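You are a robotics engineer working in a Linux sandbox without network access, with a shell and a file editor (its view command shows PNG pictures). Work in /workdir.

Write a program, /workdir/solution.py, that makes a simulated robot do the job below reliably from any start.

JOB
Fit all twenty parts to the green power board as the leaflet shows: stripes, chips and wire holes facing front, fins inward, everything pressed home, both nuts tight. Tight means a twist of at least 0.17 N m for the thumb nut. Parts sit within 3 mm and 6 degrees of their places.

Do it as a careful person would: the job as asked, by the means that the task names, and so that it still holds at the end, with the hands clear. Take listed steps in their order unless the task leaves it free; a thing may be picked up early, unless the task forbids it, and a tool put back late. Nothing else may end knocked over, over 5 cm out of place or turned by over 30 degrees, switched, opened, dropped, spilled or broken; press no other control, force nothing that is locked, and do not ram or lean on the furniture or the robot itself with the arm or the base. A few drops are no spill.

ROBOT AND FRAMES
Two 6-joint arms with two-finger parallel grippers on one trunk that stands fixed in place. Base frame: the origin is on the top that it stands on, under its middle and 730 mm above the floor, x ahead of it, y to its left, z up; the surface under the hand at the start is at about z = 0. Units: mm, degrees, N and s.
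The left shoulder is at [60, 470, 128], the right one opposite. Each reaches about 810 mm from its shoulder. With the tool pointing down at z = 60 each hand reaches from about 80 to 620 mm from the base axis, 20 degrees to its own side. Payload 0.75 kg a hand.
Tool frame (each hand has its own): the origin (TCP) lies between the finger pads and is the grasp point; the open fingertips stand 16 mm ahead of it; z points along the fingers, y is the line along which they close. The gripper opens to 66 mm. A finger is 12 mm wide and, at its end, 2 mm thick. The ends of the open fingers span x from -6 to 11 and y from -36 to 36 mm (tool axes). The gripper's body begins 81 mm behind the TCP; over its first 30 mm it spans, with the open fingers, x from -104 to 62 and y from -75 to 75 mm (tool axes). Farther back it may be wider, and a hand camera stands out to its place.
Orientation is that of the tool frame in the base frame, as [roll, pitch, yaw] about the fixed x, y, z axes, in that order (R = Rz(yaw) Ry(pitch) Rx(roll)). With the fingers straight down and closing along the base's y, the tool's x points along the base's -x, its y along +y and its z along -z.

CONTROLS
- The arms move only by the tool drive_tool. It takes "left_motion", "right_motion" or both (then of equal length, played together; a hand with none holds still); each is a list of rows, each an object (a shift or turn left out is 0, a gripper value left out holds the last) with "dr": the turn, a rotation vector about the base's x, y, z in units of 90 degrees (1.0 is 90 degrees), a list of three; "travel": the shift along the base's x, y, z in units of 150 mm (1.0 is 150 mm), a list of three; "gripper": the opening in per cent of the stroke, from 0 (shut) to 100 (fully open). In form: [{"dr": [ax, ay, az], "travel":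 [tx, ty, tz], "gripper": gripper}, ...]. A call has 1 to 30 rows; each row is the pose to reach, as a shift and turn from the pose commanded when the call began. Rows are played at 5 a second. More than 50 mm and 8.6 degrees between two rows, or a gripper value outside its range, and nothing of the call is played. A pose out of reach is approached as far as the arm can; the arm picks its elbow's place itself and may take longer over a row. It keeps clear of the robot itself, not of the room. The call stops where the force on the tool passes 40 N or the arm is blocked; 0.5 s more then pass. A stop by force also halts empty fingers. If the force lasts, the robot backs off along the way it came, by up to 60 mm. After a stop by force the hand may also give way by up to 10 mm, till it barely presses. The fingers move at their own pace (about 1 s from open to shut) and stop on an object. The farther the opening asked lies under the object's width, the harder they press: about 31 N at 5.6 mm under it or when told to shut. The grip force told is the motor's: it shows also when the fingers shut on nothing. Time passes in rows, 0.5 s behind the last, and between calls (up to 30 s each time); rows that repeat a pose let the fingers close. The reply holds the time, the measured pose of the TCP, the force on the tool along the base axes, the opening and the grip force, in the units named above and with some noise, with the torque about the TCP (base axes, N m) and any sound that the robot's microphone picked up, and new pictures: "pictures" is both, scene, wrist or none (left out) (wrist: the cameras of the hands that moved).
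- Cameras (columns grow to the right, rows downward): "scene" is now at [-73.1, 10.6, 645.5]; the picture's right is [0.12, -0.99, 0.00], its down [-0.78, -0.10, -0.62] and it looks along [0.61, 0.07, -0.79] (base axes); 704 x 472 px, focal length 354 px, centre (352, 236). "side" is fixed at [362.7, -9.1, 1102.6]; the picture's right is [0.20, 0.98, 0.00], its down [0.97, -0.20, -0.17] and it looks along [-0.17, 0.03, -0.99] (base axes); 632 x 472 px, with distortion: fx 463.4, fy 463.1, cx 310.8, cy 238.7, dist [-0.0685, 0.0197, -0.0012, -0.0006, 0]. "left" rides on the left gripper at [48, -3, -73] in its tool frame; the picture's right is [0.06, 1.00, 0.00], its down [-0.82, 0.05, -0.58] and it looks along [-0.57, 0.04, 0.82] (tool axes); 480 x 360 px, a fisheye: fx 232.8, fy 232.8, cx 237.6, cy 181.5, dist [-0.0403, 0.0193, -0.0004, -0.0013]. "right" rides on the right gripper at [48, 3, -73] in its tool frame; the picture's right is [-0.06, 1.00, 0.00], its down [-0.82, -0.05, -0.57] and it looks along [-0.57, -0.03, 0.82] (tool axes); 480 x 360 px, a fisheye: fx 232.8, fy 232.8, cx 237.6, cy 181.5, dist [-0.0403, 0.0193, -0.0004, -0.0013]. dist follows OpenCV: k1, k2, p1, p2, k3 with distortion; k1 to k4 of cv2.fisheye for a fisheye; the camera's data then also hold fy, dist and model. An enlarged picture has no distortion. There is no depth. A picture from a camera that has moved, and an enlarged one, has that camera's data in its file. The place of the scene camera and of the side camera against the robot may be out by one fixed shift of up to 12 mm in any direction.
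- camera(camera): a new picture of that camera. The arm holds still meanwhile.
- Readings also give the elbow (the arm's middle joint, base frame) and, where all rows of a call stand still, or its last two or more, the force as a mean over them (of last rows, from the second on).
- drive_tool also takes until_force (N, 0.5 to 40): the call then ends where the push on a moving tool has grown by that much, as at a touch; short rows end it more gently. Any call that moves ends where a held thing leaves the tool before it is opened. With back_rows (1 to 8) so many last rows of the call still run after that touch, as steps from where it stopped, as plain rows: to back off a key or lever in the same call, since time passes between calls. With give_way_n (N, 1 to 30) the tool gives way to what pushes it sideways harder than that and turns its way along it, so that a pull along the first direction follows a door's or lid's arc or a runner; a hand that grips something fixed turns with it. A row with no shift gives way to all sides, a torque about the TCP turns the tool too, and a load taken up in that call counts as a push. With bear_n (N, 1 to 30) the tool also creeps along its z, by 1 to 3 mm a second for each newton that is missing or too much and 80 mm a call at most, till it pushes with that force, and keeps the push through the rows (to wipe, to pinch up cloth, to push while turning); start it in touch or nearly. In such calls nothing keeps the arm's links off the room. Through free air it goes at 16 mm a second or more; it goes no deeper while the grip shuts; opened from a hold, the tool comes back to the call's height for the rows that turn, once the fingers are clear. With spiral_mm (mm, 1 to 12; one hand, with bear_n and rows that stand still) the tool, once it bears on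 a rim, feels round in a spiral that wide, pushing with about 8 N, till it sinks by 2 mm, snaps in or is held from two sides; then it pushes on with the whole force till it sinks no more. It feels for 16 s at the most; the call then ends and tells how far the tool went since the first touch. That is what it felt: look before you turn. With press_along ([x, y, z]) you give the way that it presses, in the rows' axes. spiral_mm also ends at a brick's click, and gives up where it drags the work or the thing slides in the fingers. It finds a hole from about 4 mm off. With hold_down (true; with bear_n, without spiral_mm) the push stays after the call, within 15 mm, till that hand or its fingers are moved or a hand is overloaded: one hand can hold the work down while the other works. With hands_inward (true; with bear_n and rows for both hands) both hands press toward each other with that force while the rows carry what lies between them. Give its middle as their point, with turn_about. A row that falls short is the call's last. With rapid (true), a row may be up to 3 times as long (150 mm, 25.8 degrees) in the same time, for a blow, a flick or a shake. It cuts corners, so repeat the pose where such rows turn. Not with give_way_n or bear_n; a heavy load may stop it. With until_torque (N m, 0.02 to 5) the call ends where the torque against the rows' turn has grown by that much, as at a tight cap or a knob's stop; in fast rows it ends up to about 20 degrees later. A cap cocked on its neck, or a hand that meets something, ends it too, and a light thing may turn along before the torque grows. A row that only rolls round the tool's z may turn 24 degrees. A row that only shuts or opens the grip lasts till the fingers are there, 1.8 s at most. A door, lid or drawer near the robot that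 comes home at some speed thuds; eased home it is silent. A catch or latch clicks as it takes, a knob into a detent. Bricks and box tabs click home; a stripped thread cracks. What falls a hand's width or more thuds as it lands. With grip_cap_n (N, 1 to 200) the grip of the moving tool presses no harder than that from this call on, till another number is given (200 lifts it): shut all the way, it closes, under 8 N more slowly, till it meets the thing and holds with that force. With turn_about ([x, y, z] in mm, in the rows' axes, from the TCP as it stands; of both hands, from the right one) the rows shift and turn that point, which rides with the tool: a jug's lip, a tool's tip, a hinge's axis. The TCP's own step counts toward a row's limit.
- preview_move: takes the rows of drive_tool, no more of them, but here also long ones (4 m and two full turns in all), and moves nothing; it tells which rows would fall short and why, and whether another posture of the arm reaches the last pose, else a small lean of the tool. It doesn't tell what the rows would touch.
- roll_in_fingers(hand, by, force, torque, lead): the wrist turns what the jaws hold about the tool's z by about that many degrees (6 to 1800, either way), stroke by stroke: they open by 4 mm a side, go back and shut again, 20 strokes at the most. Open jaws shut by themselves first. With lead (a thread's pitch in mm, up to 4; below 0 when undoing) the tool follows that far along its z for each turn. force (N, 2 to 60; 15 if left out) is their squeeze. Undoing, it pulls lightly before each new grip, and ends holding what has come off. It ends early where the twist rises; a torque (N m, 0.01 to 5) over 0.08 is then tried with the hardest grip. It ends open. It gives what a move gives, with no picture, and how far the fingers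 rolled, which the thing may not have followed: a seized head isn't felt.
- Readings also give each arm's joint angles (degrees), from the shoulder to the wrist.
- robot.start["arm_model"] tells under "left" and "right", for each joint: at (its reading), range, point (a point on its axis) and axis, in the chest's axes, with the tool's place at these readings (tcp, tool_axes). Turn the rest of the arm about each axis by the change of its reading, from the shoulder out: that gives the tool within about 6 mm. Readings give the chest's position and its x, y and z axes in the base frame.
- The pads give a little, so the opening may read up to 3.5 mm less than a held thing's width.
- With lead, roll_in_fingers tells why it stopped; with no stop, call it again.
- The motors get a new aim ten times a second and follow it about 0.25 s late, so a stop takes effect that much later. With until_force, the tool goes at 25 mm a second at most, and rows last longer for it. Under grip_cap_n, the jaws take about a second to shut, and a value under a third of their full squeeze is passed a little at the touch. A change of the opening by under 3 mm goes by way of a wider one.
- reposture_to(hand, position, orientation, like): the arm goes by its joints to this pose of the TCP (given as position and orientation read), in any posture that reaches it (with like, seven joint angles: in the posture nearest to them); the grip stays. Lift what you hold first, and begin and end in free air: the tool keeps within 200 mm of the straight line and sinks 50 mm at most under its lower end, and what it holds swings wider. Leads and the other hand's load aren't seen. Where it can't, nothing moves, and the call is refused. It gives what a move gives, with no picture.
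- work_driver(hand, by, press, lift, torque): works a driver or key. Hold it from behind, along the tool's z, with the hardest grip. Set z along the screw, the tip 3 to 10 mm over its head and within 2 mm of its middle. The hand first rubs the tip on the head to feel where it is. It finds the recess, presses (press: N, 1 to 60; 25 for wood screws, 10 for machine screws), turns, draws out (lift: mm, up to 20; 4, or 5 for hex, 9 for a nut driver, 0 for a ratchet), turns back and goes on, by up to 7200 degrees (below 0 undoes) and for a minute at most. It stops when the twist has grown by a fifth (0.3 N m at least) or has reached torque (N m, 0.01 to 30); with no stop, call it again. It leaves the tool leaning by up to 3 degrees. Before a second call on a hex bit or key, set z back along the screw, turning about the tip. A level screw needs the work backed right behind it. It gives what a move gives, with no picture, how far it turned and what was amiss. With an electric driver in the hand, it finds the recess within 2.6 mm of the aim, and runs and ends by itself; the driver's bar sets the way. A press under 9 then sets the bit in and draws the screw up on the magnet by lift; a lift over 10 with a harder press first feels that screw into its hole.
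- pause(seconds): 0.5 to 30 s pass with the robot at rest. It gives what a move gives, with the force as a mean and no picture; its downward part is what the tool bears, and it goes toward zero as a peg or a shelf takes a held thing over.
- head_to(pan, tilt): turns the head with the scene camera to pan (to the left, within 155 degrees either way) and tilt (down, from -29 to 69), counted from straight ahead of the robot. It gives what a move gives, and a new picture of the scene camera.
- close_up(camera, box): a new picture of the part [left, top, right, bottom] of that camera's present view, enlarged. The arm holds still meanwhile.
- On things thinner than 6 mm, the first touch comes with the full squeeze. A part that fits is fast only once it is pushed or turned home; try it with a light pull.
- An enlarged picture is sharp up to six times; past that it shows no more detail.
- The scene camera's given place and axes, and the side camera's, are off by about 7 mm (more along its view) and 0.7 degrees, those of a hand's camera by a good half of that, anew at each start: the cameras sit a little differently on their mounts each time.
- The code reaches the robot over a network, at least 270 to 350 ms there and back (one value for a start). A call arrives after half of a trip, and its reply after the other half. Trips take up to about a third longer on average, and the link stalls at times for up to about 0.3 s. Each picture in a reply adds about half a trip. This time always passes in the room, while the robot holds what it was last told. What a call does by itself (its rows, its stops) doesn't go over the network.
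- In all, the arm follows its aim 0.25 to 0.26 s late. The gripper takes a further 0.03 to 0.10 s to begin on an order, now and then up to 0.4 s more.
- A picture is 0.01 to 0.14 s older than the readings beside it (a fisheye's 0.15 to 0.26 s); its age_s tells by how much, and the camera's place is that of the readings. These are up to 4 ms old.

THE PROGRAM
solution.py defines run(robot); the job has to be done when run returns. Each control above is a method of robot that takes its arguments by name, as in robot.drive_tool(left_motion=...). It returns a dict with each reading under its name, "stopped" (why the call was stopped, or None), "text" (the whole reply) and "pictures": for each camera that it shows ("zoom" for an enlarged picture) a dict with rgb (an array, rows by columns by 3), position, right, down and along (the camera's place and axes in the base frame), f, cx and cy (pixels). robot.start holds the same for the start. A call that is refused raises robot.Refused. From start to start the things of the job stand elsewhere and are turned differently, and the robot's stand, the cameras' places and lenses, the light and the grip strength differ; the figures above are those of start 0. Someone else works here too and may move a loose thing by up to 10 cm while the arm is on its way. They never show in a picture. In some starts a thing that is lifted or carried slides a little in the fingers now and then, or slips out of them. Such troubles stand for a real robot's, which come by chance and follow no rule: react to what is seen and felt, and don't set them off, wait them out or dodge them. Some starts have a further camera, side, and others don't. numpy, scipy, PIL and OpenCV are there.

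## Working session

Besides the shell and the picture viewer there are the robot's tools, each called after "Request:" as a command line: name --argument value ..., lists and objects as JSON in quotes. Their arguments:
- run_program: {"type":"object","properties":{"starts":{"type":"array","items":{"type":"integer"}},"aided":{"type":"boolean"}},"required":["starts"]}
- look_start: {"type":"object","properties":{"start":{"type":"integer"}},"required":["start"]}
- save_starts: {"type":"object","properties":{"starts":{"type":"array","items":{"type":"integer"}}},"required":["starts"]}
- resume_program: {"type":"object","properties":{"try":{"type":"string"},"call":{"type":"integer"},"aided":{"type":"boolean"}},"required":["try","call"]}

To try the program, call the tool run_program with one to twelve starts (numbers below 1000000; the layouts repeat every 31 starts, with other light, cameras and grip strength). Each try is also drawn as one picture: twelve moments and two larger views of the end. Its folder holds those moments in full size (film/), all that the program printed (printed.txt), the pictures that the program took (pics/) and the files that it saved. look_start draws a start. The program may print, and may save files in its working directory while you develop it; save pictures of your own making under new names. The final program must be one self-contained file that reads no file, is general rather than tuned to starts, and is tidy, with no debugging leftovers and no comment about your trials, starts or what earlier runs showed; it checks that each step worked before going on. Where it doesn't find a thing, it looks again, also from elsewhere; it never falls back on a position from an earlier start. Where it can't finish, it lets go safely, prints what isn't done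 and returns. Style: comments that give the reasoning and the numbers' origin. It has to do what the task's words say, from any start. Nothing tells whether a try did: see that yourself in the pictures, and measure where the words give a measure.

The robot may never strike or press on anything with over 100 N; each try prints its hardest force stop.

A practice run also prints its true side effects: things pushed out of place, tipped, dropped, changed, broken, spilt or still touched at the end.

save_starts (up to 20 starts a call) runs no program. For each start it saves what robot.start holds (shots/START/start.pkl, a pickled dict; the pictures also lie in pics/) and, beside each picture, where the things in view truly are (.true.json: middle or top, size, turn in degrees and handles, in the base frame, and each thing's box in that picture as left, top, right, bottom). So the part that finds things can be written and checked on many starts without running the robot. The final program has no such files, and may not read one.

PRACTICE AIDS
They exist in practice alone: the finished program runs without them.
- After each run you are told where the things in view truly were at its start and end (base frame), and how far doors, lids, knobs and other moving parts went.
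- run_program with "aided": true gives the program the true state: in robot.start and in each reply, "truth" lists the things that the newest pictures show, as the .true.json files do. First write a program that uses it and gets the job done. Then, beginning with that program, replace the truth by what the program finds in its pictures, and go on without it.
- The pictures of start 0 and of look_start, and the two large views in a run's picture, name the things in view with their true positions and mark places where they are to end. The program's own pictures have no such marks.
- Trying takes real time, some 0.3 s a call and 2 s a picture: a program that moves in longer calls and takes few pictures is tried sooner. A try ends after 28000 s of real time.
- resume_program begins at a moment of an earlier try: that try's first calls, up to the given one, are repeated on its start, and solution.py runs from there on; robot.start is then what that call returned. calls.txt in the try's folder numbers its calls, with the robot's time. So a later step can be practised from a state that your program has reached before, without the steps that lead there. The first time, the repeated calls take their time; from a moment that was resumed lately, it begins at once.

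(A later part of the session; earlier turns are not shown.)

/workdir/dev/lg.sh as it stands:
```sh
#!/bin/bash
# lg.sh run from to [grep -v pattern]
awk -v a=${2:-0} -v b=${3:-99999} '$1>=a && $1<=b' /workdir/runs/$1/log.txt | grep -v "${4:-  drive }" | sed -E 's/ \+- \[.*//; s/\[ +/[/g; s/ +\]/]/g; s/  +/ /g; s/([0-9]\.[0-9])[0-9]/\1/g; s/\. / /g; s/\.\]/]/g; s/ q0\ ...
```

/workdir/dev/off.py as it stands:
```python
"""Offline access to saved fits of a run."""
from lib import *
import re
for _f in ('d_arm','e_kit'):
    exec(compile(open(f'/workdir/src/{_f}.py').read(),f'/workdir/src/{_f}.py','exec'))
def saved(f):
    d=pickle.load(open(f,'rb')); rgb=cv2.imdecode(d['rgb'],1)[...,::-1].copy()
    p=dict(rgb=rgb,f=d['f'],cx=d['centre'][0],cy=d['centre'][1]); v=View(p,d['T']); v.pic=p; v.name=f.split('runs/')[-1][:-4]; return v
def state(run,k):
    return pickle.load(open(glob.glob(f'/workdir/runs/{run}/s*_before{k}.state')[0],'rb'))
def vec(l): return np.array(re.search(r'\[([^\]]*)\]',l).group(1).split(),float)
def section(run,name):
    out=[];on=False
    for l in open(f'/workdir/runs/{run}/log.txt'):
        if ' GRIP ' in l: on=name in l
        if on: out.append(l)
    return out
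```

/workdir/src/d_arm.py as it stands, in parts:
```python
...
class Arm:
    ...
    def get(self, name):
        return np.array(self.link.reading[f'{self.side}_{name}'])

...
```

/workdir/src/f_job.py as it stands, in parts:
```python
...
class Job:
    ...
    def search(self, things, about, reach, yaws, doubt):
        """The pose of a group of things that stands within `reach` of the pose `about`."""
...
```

```bash
cd /workdir; W=165 dev/lg.sh 028_start39 410 429 "fit" | grep moved | cut -c1-120;  W=165 dev/lg.sh 028_start35 425 445 "fit" | grep moved | cut -c1-120; sed -n '423,427p' runs/028_start39/calls.txt | cut -c1-600; for r in 028_start38 024_start7; do a=$(grep "GRIP right thumb" runs/$r/log.txt | cut -d' ' -f1); echo == $r; W=165 dev/lg.sh $r $((a+24)) $((a+62)) "moved\|fit " | sed -E 's/stopped in row ([0-9]+) \(left hand\)/STOP\1/; s/\{.until_torque.: 0.1\}/UT/' | cut -c1-125; done
```

```text
410 598s moved [-1.5 0.0 2.4 0.1 -0.0 -0.1] sag [-0.0 0.9 1.5 0.1 -0.4 -0.1] far
413 600s moved [-1.6 -1.4 1.9 -0.0 -0.4 0] sag [0.0 0.6 1.8 0.1 -0.7 -0.0] 
414 602s moved [-1.6 -1 1.0 0.0 -0.3 0] sag [0.1 0.3 2.1 0.1 -1.0 0.0] 
417 604s moved [-1.2 0.4 -2.1 -0.2 0.6 -0.1] sag [0.0 0.4 2.0 0.2 -0.8 0.0] 
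418 605s moved [-0.9 1.2 -2.1 0.1 0.3 -0.1] sag [0.0 0.5 2.2 0.2 -0.8 -0.0] 
419 606s moved [-0.3 -0.4 -0.8 -0.0 0.1 -0.1] sag [0.0 0.5 2.2 0.2 -0.8 -0.1] 
420 608s moved [0.3 0.3 -0.7 0.1 -0.1 0.2] sag [0.0 0.5 2.2 0.2 -0.8 -0.1] 
421 610s moved [-0.3 0.1 0.8 0.1 0.0 -0.0] sag [0.0 0.5 2.2 0.2 -0.8 -0.1] 
429 623s moved [-1.2 0.1 1.0 -0.4 -0.5 -0.0] sag [0.1 0.8 1.9 -0.0 -0.5 0.0] 
427 632s moved [-2.4 0.7 -1.3 -0.1 -0.6 0.0] sag [-0.1 0.4 1.5 -0.0 -0.6 -0.1] 
428 634s moved [-2.1 0.8 -1.2 -0.0 -0.5 0.0] sag [-0.1 0.1 1.8 -0.0 -0.9 -0.1] 
429 635s moved [-2.1 0.1 -3.2 -0.0 -0.2 0.0] sag [-0.1 -0.1 2.1 -0.0 -1.2 -0.1] 
432 637s moved [-0.4 -0.8 -0.6 -0.0 -0.4 -0.0] sag [-0.1 -0.3 2.4 -0.0 -1.4 -0.1] 
433 638s moved [-0.2 -0.8 -2.1 -0.0 -0.2 -0.0] sag [-0.0 -0.3 2.7 -0.0 -1.7 -0.1] 
434 640s moved [-0.2 -0.8 -2.3 -0.0 -0.2 -0.0] sag [-0.0 -0.4 3.0 -0.0 -2 -0.1] 
435 641s moved [-0.1 -0.5 -3.6 0.0 0.0 0.1] sag [0.0 -0.3 3.3 -0.0 -2.3 -0.1] 
436 642s moved [-0.4 -0.3 -0.3 -0 -0.0 0.2] sag [0.0 -0.3 3.3 -0.0 -2.3 -0.1] 
444 657s moved [-0.4 -1.0 2.4 0.4 -1.9 0.2] sag [0.0 -0.0 3.0 -0.0 -2 -0.0] 
445 658s moved [-0.1 -0.2 -0.7 0.6 -1.8 0.0] sag [0.0 0.2 2.7 -0.1 -1.7 -0.0] 
423 612.9 s drive_tool
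424 613.2 s close_up
425 615.9 s drive_tool
426 617.6 s drive_tool
427 621.4 s drive_tool
== 028_start38
413 581s drive l 4 [365.3, 50.8, 97.6] F [1.6, -3.6, 11.3] o 21.8 33.4 
413 581s pressed 6 [-0.2 0.4 4.8 -0.3 -0.1 -0.1] [1.5 -3.7 10.8] 
414 582s drive l 4 [365.3, 50.7, 97.6] F [-2.5, 2.7, -4.0] o 21.8 32.8 
415 582s SITS right thumb nut q.8 [0.1 -0.0 -0.4 -0.6 0.7 -0.0]
416 586s drive l 9 UT [362.7, 53.1, 98.3] F [-7.9, 11.5, 0.2] o 20.8 32.4 
417 587s drive l 3 [363.5, 52.3, 98.5] F [1.8, -3.5, 0.1] o 34.6 0.0 
418 591s drive l 15 [364.1, 52.8, 100.0] F [-1.8, 4.4, -0.9] o 34.6 0.0 
419 591s nut at 4.6 False
420 593s drive l 2 [362.9, 54.8, 98.4] F [7.0, -10.7, 1.6] o 34.6 0.1 
421 594s drive l 1 [362.5, 55.6, 97.9] F [8.5, -11.2, 0.1] o 21.8 33.1 
422 596s drive l 3 [362.5, 55.6, 97.9] F [-0.5, 0.1, 0.0] o 21.8 32.9 
423 599s drive l 16 UT [361.1, 54.3, 97.6] F [4.5, -6.0, 0.7] o 21.4 32.6 
424 601s drive l 3 [361.2, 54.3, 97.8] F [0.3, -0.2, -1.7] o 34.6 0.0 
425 605s drive l 15 [360.8, 54.4, 97.5] F [2.8, -4.1, -0.1] o 34.6 0.0 
426 605s nut at 4.0 False
427 606s drive l 2 [361.3, 55.3, 98.4] F [-6.7, 8.3, -2.3] o 34.6 0.1 
428 608s drive l 1 [362.4, 55.7, 98.5] F [-3.8, 6.3, 0.1] o 21.8 32.8 
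429 609s drive l 3 [362.4, 55.7, 98.5] F [-1.1, 1.8, -3.5] o 21.8 33.5 
430 613s drive l 15 UT [362.4, 53.8, 98.2] F [2.9, -5.1, -3.1] o 20.2 33.4 
431 614s drive l 3 [362.5, 54.0, 98.3] F [0.0, -1.2, -0.8] o 34.2 0.0 
432 618s drive l 15 [362.8, 53.4, 100.9] F [-2.7, 4.4, -2.0] o 34.2 0.1 
433 618s nut at 3.3 False
434 620s drive l 2 [363.7, 54.7, 99.2] F [1.5, -1.1, 2.7] o 34.2 0.0 
435 621s drive l 2 [361.9, 56.0, 96.3] F [3.2, -4.8, 3.1] o 34.2 0.1 
436 622s drive l 1 [362.3, 56.2, 96.0] F [-1.6, 2.6, 2.0] o 21.8 33.0 
437 623s drive l 2 [362.3, 56.2, 96.0] F [-4.1, 5.9, -5.9] o 21.8 32.8 
438 627s drive l 15 UT [362.3, 54.1, 95.7] F [5.5, -8.3, -1.8] o 20.2 33.2 
439 628s drive l 3 [362.1, 54.7, 95.7] F [-2.1, 1.7, -1.6] o 34.2 0.1 
440 632s drive l 15 [362.2, 53.2, 96.5] F [-0.1, 0.6, -1.0] o 34.2 0.1 
441 632s nut at 2.9 False
442 634s drive l 2 [362.6, 54.2, 97.4] F [-4.5, 4.9, 0.3] o 34.2 0.0 
443 635s drive l 1 [362.4, 54.6, 98.1] F [-7.0, 7.5, 0.2] o 21.8 33.1 
444 637s drive l 3 [362.3, 54.6, 98.1] F [2.0, -2.8, 0.3] o 21.8 33.1 
445 640s drive l 15 UT [362.1, 54.2, 98.0] F [2.3, -2.5, 0.2] o 21.8 33.1 
446 643s drive l 3 [362.4, 54.2, 98.0] F [1.7, -3.3, 0.6] o 33.6 0.1 
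447 646s drive l 15 [362.0, 53.8, 97.4] F [-0.3, 0.4, -0.7] o 33.6 0.1 
448 646s nut at 2.1 False
449 648s drive l 2 [363.0, 54.7, 96.8] F [2.1, -3.8, 1.7] o 33.6 0.0 
450 650s drive l 1 [362.4, 54.7, 96.5] F [1.9, -6.4, 3.6] o 21.4 33.1 
451 651s drive l 2 [362.4, 54.7, 96.5] F [-0.1, 0.6, -2.1] o 21.4 32.8 
== 024_start7
480 757s hold [-0.2 0.0 0.3 -0.3 -1.8 0.0]
480 757s SEATED [0.2 0.0 4.5 -1.4 -1.8 0.2] 
481 761s drive l 9 UT [359.7, 54.7, 99.1] F [-7.1, 9.2, 7.5] o 21.7 32.9 
482 762s drive l 4 [360.2, 54.3, 99.2] F [-1.8, 2.3, -2.2] o 33.9 0.3 
483 766s drive l 15 [359.9, 54.9, 99.8] F [0.1, -0.3, -1.2] o 33.9 0.2 
484 766s nut at 4.6 False
485 768s drive l 2 [361.3, 54.8, 98.0] F [7.4, -12.3, 1.1] o 33.9 0.1 
486 770s drive l 2 [362.5, 54.5, 98.1] F [6.9, -11.7, 0.7] o 33.9 0.1 
487 771s drive l 1 [362.4, 54.4, 98.3] F [7.5, -11.3, -0.6] o 20.6 33.2 
488 773s drive l 6 [362.4, 54.4, 98.4] F [-0.8, 1.9, 0.5] o 20.6 33.0 
489 777s drive l 15 UT [361.9, 54.0, 98.0] F [-4.2, 6.4, -0.2] o 20.3 33.0 
490 779s drive l 3 [362.2, 54.3, 98.1] F [-0.2, 0.4, -0.5] o 34.3 0.1 
491 783s drive l 15 [362.0, 54.5, 98.5] F [-3.2, 5.0, -2.9] o 34.3 0.0 
492 783s nut at 3.9 False
493 785s drive l 2 [361.7, 54.5, 99.0] F [-3.7, 4.3, -2.8] o 34.3 0.1 
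494 786s drive l 1 [362.4, 55.2, 99.6] F [-4.5, 6.4, -0.8] o 21.7 32.8 
495 788s drive l 3 [362.4, 55.2, 99.5] F [-0.2, -0.3, -0.8] o 21.7 33.0 
496 792s drive l 15 UT [361.3, 54.1, 98.9] F [-0.4, -0.3, -1.0] o 21.7 32.3 
497 793s drive l 3 [361.5, 55.2, 99.4] F [-2.6, 2.6, -2.5] o 33.6 0.0 
498 797s drive l 15 [362.2, 54.7, 99.0] F [0.8, -0.8, -0.3] o 33.6 0.1 
499 797s nut at 3.5 False
500 799s drive l 2 [362.2, 54.9, 97.9] F [6.1, -8.4, 1.6] o 33.6 0.0 
501 800s drive l 1 [362.2, 55.0, 97.8] F [4.4, -8.5, 1.3] o 21.7 32.9 
502 802s drive l 4 [362.2, 55.0, 97.8] F [1.8, -1.5, 0.0] o 21.7 33.1 
503 806s drive l 15 UT [361.6, 54.3, 97.3] F [0.6, -2.5, -0.2] o 21.3 32.8 
504 808s drive l 3 [362.0, 54.9, 97.3] F [-0.5, 1.9, -1.3] o 34.3 0.1 
505 812s drive l 15 [362.6, 54.9, 97.9] F [-0.8, 2.3, -1.5] o 34.3 0.1 
506 812s nut at 2.6 False
507 814s drive l 2 [362.9, 55.3, 98.1] F [2.7, -2.1, 2.1] o 34.3 0.1 
508 815s drive l 1 [362.4, 55.3, 98.0] F [2.1, -3.7, 1.4] o 20.6 32.9 
509 817s drive l 3 [362.4, 55.3, 98.0] F [1.2, -2.7, 0.9] o 20.6 32.7 
510 820s drive l 15 UT [361.3, 54.2, 97.7] F [-1.8, 1.4, 0.5] o 20.3 32.5 
511 822s drive l 3 [361.5, 55.1, 97.7] F [-2.9, 2.6, -2.3] o 34.3 0.1 
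512 826s drive l 15 [361.8, 54.5, 98.9] F [3.0, -3.1, -0.1] o 34.3 0.1 
513 826s nut at 2.0 False
514 828s drive l 2 [362.4, 53.9, 97.3] F [3.5, -5.4, 2.6] o 34.3 0.0 
515 829s drive l 1 [362.4, 54.0, 97.2] F [1.8, -3.9, -0.4] o 21.7 33.2 
516 831s drive l 3 [362.4, 54.0, 97.2] F [-0.7, 0.1, -0.1] o 21.7 32.9 
517 835s drive l 15 UT [362.2, 53.7, 96.8] F [2.1, -1.7, -0.7] o 21.7 32.9 
518 836s drive l 3 [362.3, 53.9, 96.8] F [1.3, -2.4, -0.1] o 33.6 0.0 
```

```bash
cd /workdir; grep -h "GRIP right thumb" runs/028_start*/log.txt | cut -d' ' -f3- | paste -sd' '; sed -n '/^43[2-5] /p' runs/028_start35/log.txt | cut -c1-250 | head -4; cd dev; python - <<'E'
from off import *
for s in (35,39):
    st=state(f'028_start{s}',13)['arms']['left']
    print(st['limits'].T)
    F=st['fixes']; 
    for q,e in F[-22:-15]: print(q,e)
E
cd ..; grep -h -c "" runs/028_start35/calls.txt; for s in 31 32 33 34 35 36 37 38 39 40 42; do python - $s <<'E'
import sys,re,numpy as np
np.set_printoptions(precision=1,suppress=True)
best={};name=''
for l in open(f'/workdir/runs/028_start{sys.argv[1]}/log.txt'):
    m=re.search(r'GRIP (.*) \(',l)
    if m: name=m.group(1)
    m=re.search(r'sag \[(.*)\]',l)
    if m:
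        v=np.array(m.group(1).split(),float)-[0,.7,.55,-.1,-.2,0]
        if abs(v).max()>0.9: best[name]=max(best.get(name,0),round(float(abs(v).max()),1))
print(sys.argv[1],best)
E
done
```

```text
GRIP right thumb nut (315, 0, 6.0, 47) GRIP right thumb nut (315, 0, 6.0, 67) GRIP right thumb nut (315, 0, 6.0, 64) GRIP right thumb nut (315, 0, 6.0, 63) GRIP right thumb nut (315, 0, 6.0, 61) GRIP right thumb nut (315, 0, 6.0, 66) GRIP right thumb nut (315, 0, 6.0, 62) GRIP right thumb nut (315, 0, 6.0, 61) GRIP right thumb nut (315, 0, 6.0, 49) GRIP right thumb nut (315, 0, 6.0, 47) GRIP right thumb nut (315, 0, 6.0, 63)
432 637s    drive l 2  [364.3, 45.7, 107.2] F [0.2, -0.3, 1.6] o 21.8 33.0 
432 637s     moved [-0.46 -0.83 -0.61 -0.05 -0.4  -0.07] sag [-0.11 -0.33  2.49 -0.02 -1.4  -0.16] 
433 638s    drive l 2  [364.4, 45.5, 105.6] F [-1.1, 2.2, 2.0] o 21.8 32.6 
433 638s     moved [-0.24 -0.88 -2.19 -0.04 -0.2  -0.08] sag [-0.07 -0.39  2.79 -0.02 -1.7  -0.16] 
[[-175. -104.    2. -175. -105. -175.]
 [ 175.   70.  178.  175.  126.  175.]]
[ 54.84  30.65  70.68  -5.52  78.58 -41.34] [-3.29 -1.95  2.74  5.99 -1.47  3.34]
[ 48.11  -4.32 127.11  -5.64  57.15  -6.99] [-3.87 -1.65  1.89  5.98 -1.25  2.58]
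[ 48.17  -0.75 128.43  -5.84  52.87  -6.97] [-4.04 -1.57  1.87  6.23 -1.32  2.26]
[56.45 34.57 58.29 -6.25 86.97  5.48] [-3.2  -2.58  3.89  6.01 -2.21  3.67]
[56.54 35.45 60.43 -5.83 84.38  5.3 ] [-3.06 -2.57  3.91  5.81 -2.34  3.79]
[56.51 36.17 61.38 -5.84 82.74  5.84] [-3.12 -2.5   3.77  5.86 -2.2   3.71]
[ 56.51  37.22  57.03  -5.8   87.77 149.93] [-3.01 -1.59  2.05  5.79 -0.97  4.16]
[[-175. -104.    2. -175. -105. -175.]
 [ 175.   70.  178.  175.  126.  175.]]
[ 48.86  36.33  60.06  -0.89  82.32 -38.86] [-1.2  -1.15  2.3   1.19 -0.22 -4.05]
[ 42.61   3.06 117.57  -1.07  58.41   6.73] [-2.08 -0.62  1.17  1.4   0.19 -5.05]
[ 42.35   6.09 119.13  -1.37  53.85   6.51] [-2.09 -0.74  1.29  1.34  0.03 -4.97]
[50.95 42.14 43.67 -1.33 93.42  8.23] [-1.07 -2.25  4.33  1.21 -1.39 -3.86]
[50.86 44.81 42.05 -0.96 94.23  8.15] [-1.09 -2.19  4.3   1.23 -1.31 -3.99]
[50.73 43.99 46.57 -1.11 89.45  8.1 ] [-1.06 -2.06  4.02  1.19 -1.24 -3.94]
[ 51.1   43.88  44.9   -1.85  91.02 149.5 ] [-0.92 -1.35  2.72  0.95 -0.51 -3.42]
867
31 {'relay': 0.9, 'small transformer': 0.9, 'left film capacitor': 1.1, 'ring choke': 1.1, 'large transformer': 1.6, 'rear heat sink': 1.0, 'front heat sink': 1.4, 'right thumb nut': 1.1, 'left thumb nut': 1.0, 'blue card': 0.9}
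32 {'ring choke': 1.2, 'large transformer': 1.6}
33 {'small transformer': 2.1, 'terminal block': 2.4, 'fuse': 1.8, 'ring choke': 1.7, 'large transformer': 2.0, 'right thumb nut': 1.0, 'red card': 1.9, 'blue card': 2.2}
34 {'small transformer': 1.1, 'ring choke': 1.1, 'large transformer': 1.1, 'rear heat sink': 1.0, 'front heat sink': 1.1, 'blue card': 1.1}
35 {'relay': 2.1, 'small transformer': 2.0, 'right film capacitor': 0.9, 'left film capacitor': 1.2, 'terminal block': 2.1, 'fuse': 0.9, 'ring choke': 1.0, 'large transformer': 1.0, 'rear heat sink': 1.0, 'front heat sink': 1.3, 'clamp bar': 1.5, 'right thumb nut': 2.8, 'striped capacitor 1': 1.0, 'striped capacitor 2': 0.9, 'striped capacitor 4': 1.1}
36 {'relay': 1.1, 'small transformer': 1.4, 'right film capacitor': 1.0, 'left film capacitor': 1.0, 'ring choke': 1.0, 'large transformer': 1.0, 'fan': 1.0, 'rear heat sink': 1.0, 'right thumb nut': 0.9, 'red card': 0.9, 'blue card': 0.9}
37 {'relay': 2.1, 'small transformer': 2.5, 'left film capacitor': 1.0, 'terminal block': 2.6, 'fuse': 1.6, 'ring choke': 1.8, 'large transformer': 2.1, 'front heat sink': 1.0, 'clamp bar': 1.0, 'right thumb nut': 1.2, 'left thumb nut': 0.9, 'red card': 1.5, 'blue card': 1.7}
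38 {'relay': 1.0, 'small transformer': 0.9, 'right film capacitor': 1.0, 'left film capacitor': 1.0, 'large transformer': 1.7, 'fan': 1.4, 'front heat sink': 1.2, 'clamp bar': 1.0, 'right thumb nut': 0.9}
39 {'relay': 1.6, 'small transformer': 1.5, 'left film capacitor': 1.0, 'terminal block': 1.6, 'fuse': 1.1, 'large transformer': 1.3, 'rear heat sink': 1.0, 'front heat sink': 1.3, 'right thumb nut': 1.7, 'striped capacitor 1': 0.9}
40 {'relay': 2.1, 'small transformer': 2.5, 'left film capacitor': 1.2, 'terminal block': 1.9, 'fuse': 1.4, 'ring choke': 2.0, 'large transformer': 2.0, 'fan': 1.1, 'front heat sink': 1.1, 'right thumb nut': 1.6, 'left thumb nut': 1.2, 'red card': 1.3, 'blue card': 0.9}
42 {'relay': 1.1, 'small transformer': 1.0, 'right film capacitor': 0.9, 'left film capacitor': 1.0, 'terminal block': 1.0, 'large transformer': 1.4, 'fan': 1.0, 'rear heat sink': 1.3, 'front heat sink': 1.2, 'right thumb nut': 1.2, 'left thumb nut': 1.0}
```

```bash
cd /workdir; ls; wc -l src/*.py exp/full.py; cat build.py; cat dev/params.json; ls runs | tail -20
```

```text
build.py
dev
exp
mont.py
pics
runs
shots
solution.py
src
src_v1
src_v2
src_v3
start0
tmp
  164 src/a_geo.py
  226 src/b_see.py
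  190 src/c_models.py
  334 src/d_arm.py
   68 src/e_kit.py
  342 src/f_job.py
   32 src/z_dbg.py
   41 exp/full.py
 1397 total
"""build.py [main file] [state file]: writes solution.py (dev build keeps #DBG lines)."""
import sys, re, json, pickle, base64, zlib, os
PV=json.load(open('/workdir/dev/params.json'))
def bake(s):
    def f(m):
        v=PV.get(m.group(1),float(m.group(2))); v=round(v,2); return str(int(v)) if v==int(v) else str(v)
    return re.sub(r"P\('([\w.]+)', (-?[\d.]+)\)",f,s)
main=sys.argv[1]
parts=[open(f'/workdir/src/{n}.py').read() for n in ('a_geo','b_see','c_models','d_arm','e_kit','f_job','z_dbg')]
s=bake('\n\n'.join(parts))
if len(sys.argv)>2:
    s+='''

def restore(robot):
    import base64, zlib
    d = _pk.loads(zlib.decompress(base64.b64decode(%r)))
    job = Job.__new__(Job); job.link = Link(robot); job.parts = kit(); job.board = Shape(board())
    job.mats = {'left': Shape(mat(125, 122.5)), 'right': Shape(mat(100, 110))}
    job.__dict__.update(d['rest']); job.arms = {}; DBG.n = d['n']
    for p, st in zip(job.parts, d['parts']): p.T, p.state = st[:2]
    for side, v in d['arms'].items():
        a = job.arms[side] = Arm.__new__(Arm); a.__dict__.update(v); a.link = job.link
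        if 'sag' not in v: a.sag, a.sags, a.adrift = USUAL_SAG, [], False
        h = d['held'][side]; a.held = h and (job.parts[h[0]].shape, h[1])
        if h: job.parts[h[0]].planned = inv(h[1])
    return job
''' % base64.b64encode(zlib.compress(open(sys.argv[2],'rb').read())).decode()
s+='\n\n'+open(main).read()
open('/workdir/solution.py','w').write(s)
compile(s,'solution.py','exec')
{
"at.barx": 93.056,
"at.bary": 49.971,
"at.bluex": -10.439,
"at.bluey": 72.262,
"at.cap1x": -97.782,
"at.cap1y": 96.141,
"at.cap2x": -97.729,
"at.cap2y": 32.269,
"at.cap3x": -97.762,
"at.cap3y": -31.442,
"at.cap4x": -97.844,
"at.cap4y": -95.26,
"at.chkx": 66.081,
"at.chky": -52.034,
"at.fanx": 93.015,
"at.fany": -71.014,
"at.film1x": -36.807,
"at.film1y": 94.637,
"at.film2x": -36.807,
"at.film2y": 25.531,
"at.fusex": -78.061,
"at.fusey": 77.089,
"at.fusez": 12.0,
"at.hs1x": 21.205,
"at.hs1y": 65.504,
"at.hs2x": 21.325,
"at.hs2y": -65.452,
"at.lTx": 66.071,
"at.lTy": 35.972,
"at.nut1x": -36.75,
"at.nut1y": -38.948,
"at.nut2x": -36.735,
"at.nut2y": -98.946,
"at.redx": -14.342,
"at.redy": -12.213,
"at.relayx": -78.01,
"at.relayy": -81.047,
"at.sTx": -11.968,
"at.sTy": -84.539,
"at.termx": -78.09,
"at.termy": -3.951,
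"bar.h": 9.0,
"bar.hr": 3.0,
"bar.hy": 30.0,
"blue.c0": -6.256,
"blue.c1": 14.092,
"blue.cz0": 17.504,
"blue.cz1": 25.696,
"blue.h": 36.33,
"blue.y": 25.809,
"cap.b": 1.2,
"cap.d": 11.0,
"cap.h": 44.5,
"cap.r": 15.0,
"cap.s": 27.5,
"cap.s0": 3.0,
"card.cx": -4.06,
"card.t": 0.872,
"chk.a": 2.689,
"chk.b": 1.896,
"chk.bb": 0.6,
"chk.bh": 3.919,
"chk.bx": 10.92,
"chk.by": 17.962,
"chk.cr": 16.3,
"chk.cw": 7.5,
"chk.i": 6.994,
"chk.r": 17.985,
"chk.t": 0.6,
"chk.w": 8.879,
"chk.z": 21.905,
"cl.h": 12.0,
"cl.s0": 20.1,
"cl.s1": 22.0,
"cl.sh": 10.0,
"cl.sx": 2.9,
"cl.x": -82.0,
"cl.x0": 5.4,
"cl.x1": 7.4,
"cl.y": -64.0,
"cl.y0": 11.7,
"cl.y1": 17.3,
"cl.z": 4.0,
"f.far": -2.65,
"f.fx": -16.417,
"f.near": 7.888,
"f.nx": 15.3,
"f.ny": 3.629,
"f.oy": 19.673,
"fan.h": 50.0,
"fan.hub": 9.0,
"fan.w": 7.5,
"film.h": 25.0,
"fuse.c": 10.5,
"fuse.l": 19.0,
"fuse.r": 5.15,
"fuse.t": 4.8,
"g.b": 0.0,
"g.h": 17.4,
"g.x": 50.0,
"g.x0": 19.2,
"g.x1": 25.7,
"g.x2": 28.7,
"g.y": 125.0,
"g.y0": 8.2,
"g.y1": 11.0,
"hs.back": 12.0,
"hs.front": -12.0,
"hs.h": 41.6,
"hs.t0": 14.0,
"hs.t1": 30.0,
"hs.tx": 17.0,
"hs.tz0": 12.0,
"hs.tz1": 33.8,
"hs.y": 45.0,
"lT.b": 1.0,
"lT.bb": 0.6,
"lT.bh": 5.012,
"lT.bx": 22.028,
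"lT.by": 21.527,
"lT.c0": 8.819,
"lT.c1": 38.942,
"lT.cb": 5.0,
"lT.cx": 20.725,
"lT.cy": 17.879,
"lT.h": 44.05,
"lT.tx": 7.007,
"lT.ty": 27.11,
"lT.x": 10.669,
"lT.y": 27.107,
"lT.z": 4.865,
"mat.Lx": 125.035,
"mat.Ly": 122.526,
"mat.Rx": 100.05,
"mat.Ry": 110.045,
"mat.z": -10.197,
"nut.h": 15.8,
"nut.hole": 2.9,
"nut.r": 11.5,
"nut.z": 5.5,
"pcb.capa": 127.0,
"pcb.capr": 15.8,
"pcb.cx": 11.8,
"pcb.cy": 18.8,
"pcb.fx": 8.3,
"pcb.fy": 16.8,
"pcb.hole": 1.35,
"pcb.hx": 12.8,
"pcb.hy": 45.8,
"pcb.line": 0.4,
"pcb.lx": 22.8,
"pcb.ly": 27.8,
"pcb.ring": 3.0,
"pcb.rx": 10.8,
"pcb.ry": 15.8,
"pcb.sx": 13.3,
"pcb.sy": 14.3,
"pcb.x": 100.0,
"pcb.y": 140.0,
"post.h": 39.0,
"post.r": 4.2,
"post.s": 2.5,
"post.top": 62.5,
"post.x": 50.0,
"post.y0": 30.0,
"post.y1": 90.0,
"red.c0": -4.864,
"red.c1": 10.841,
"red.cz0": 17.301,
"red.cz1": 25.48,
"red.h": 36.314,
"red.y": 19.823,
"relay.b": 1.0,
"relay.h": 22.0,
"relay.x": 10.0,
"relay.y": 15.0,
"s.h": 10.0,
"s.hx": 5.0,
"s.wx": 3.7,
"s.wy": 4.5,
"sT.b": 1.0,
"sT.bb": 0.6,
"sT.bh": 4.925,
"sT.bx": 12.45,
"sT.by": 10.732,
"sT.c0": 8.815,
"sT.c1": 19.851,
"sT.cb": 2.466,
"sT.cx": 11.736,
"sT.cy": 8.937,
"sT.h": 25.074,
"sT.tx": 3.752,
"sT.ty": 13.533,
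"sT.x": 6.084,
"sT.y": 13.706,
"sT.z": 4.981,
"sb.hy": 26.0,
"sb.x": -14.0,
"sb.y": -100.0,
"sr.hy": 20.0,
"sr.x": -47.0,
"sr.y": -94.0,
"st.h": 10.0,
"st.hx": 7.5,
"st.hy": 13.0,
"st.wx": 3.2,
"st.wy": 3.2,
"st.x": -80.0,
"st.y": -118.0,
"term.b": 0.8,
"term.h": 16.0,
"term.p": 7.618,
"term.sr": 2.378,
"term.sx": -0.014,
"term.sz": 0.1,
"term.wh": 3.079,
"term.ww": 2.289,
"term.wz": 6.987,
"term.x": 7.015,
"term.y": 12.016
}025_start2
025_start3
025_start4
025_start5
025_start7
025_start9
026_start2
027_start2
028_start31
028_start32
028_start33
028_start34
028_start35
028_start36
028_start37
028_start38
028_start39
028_start40
028_start41
028_start42
```

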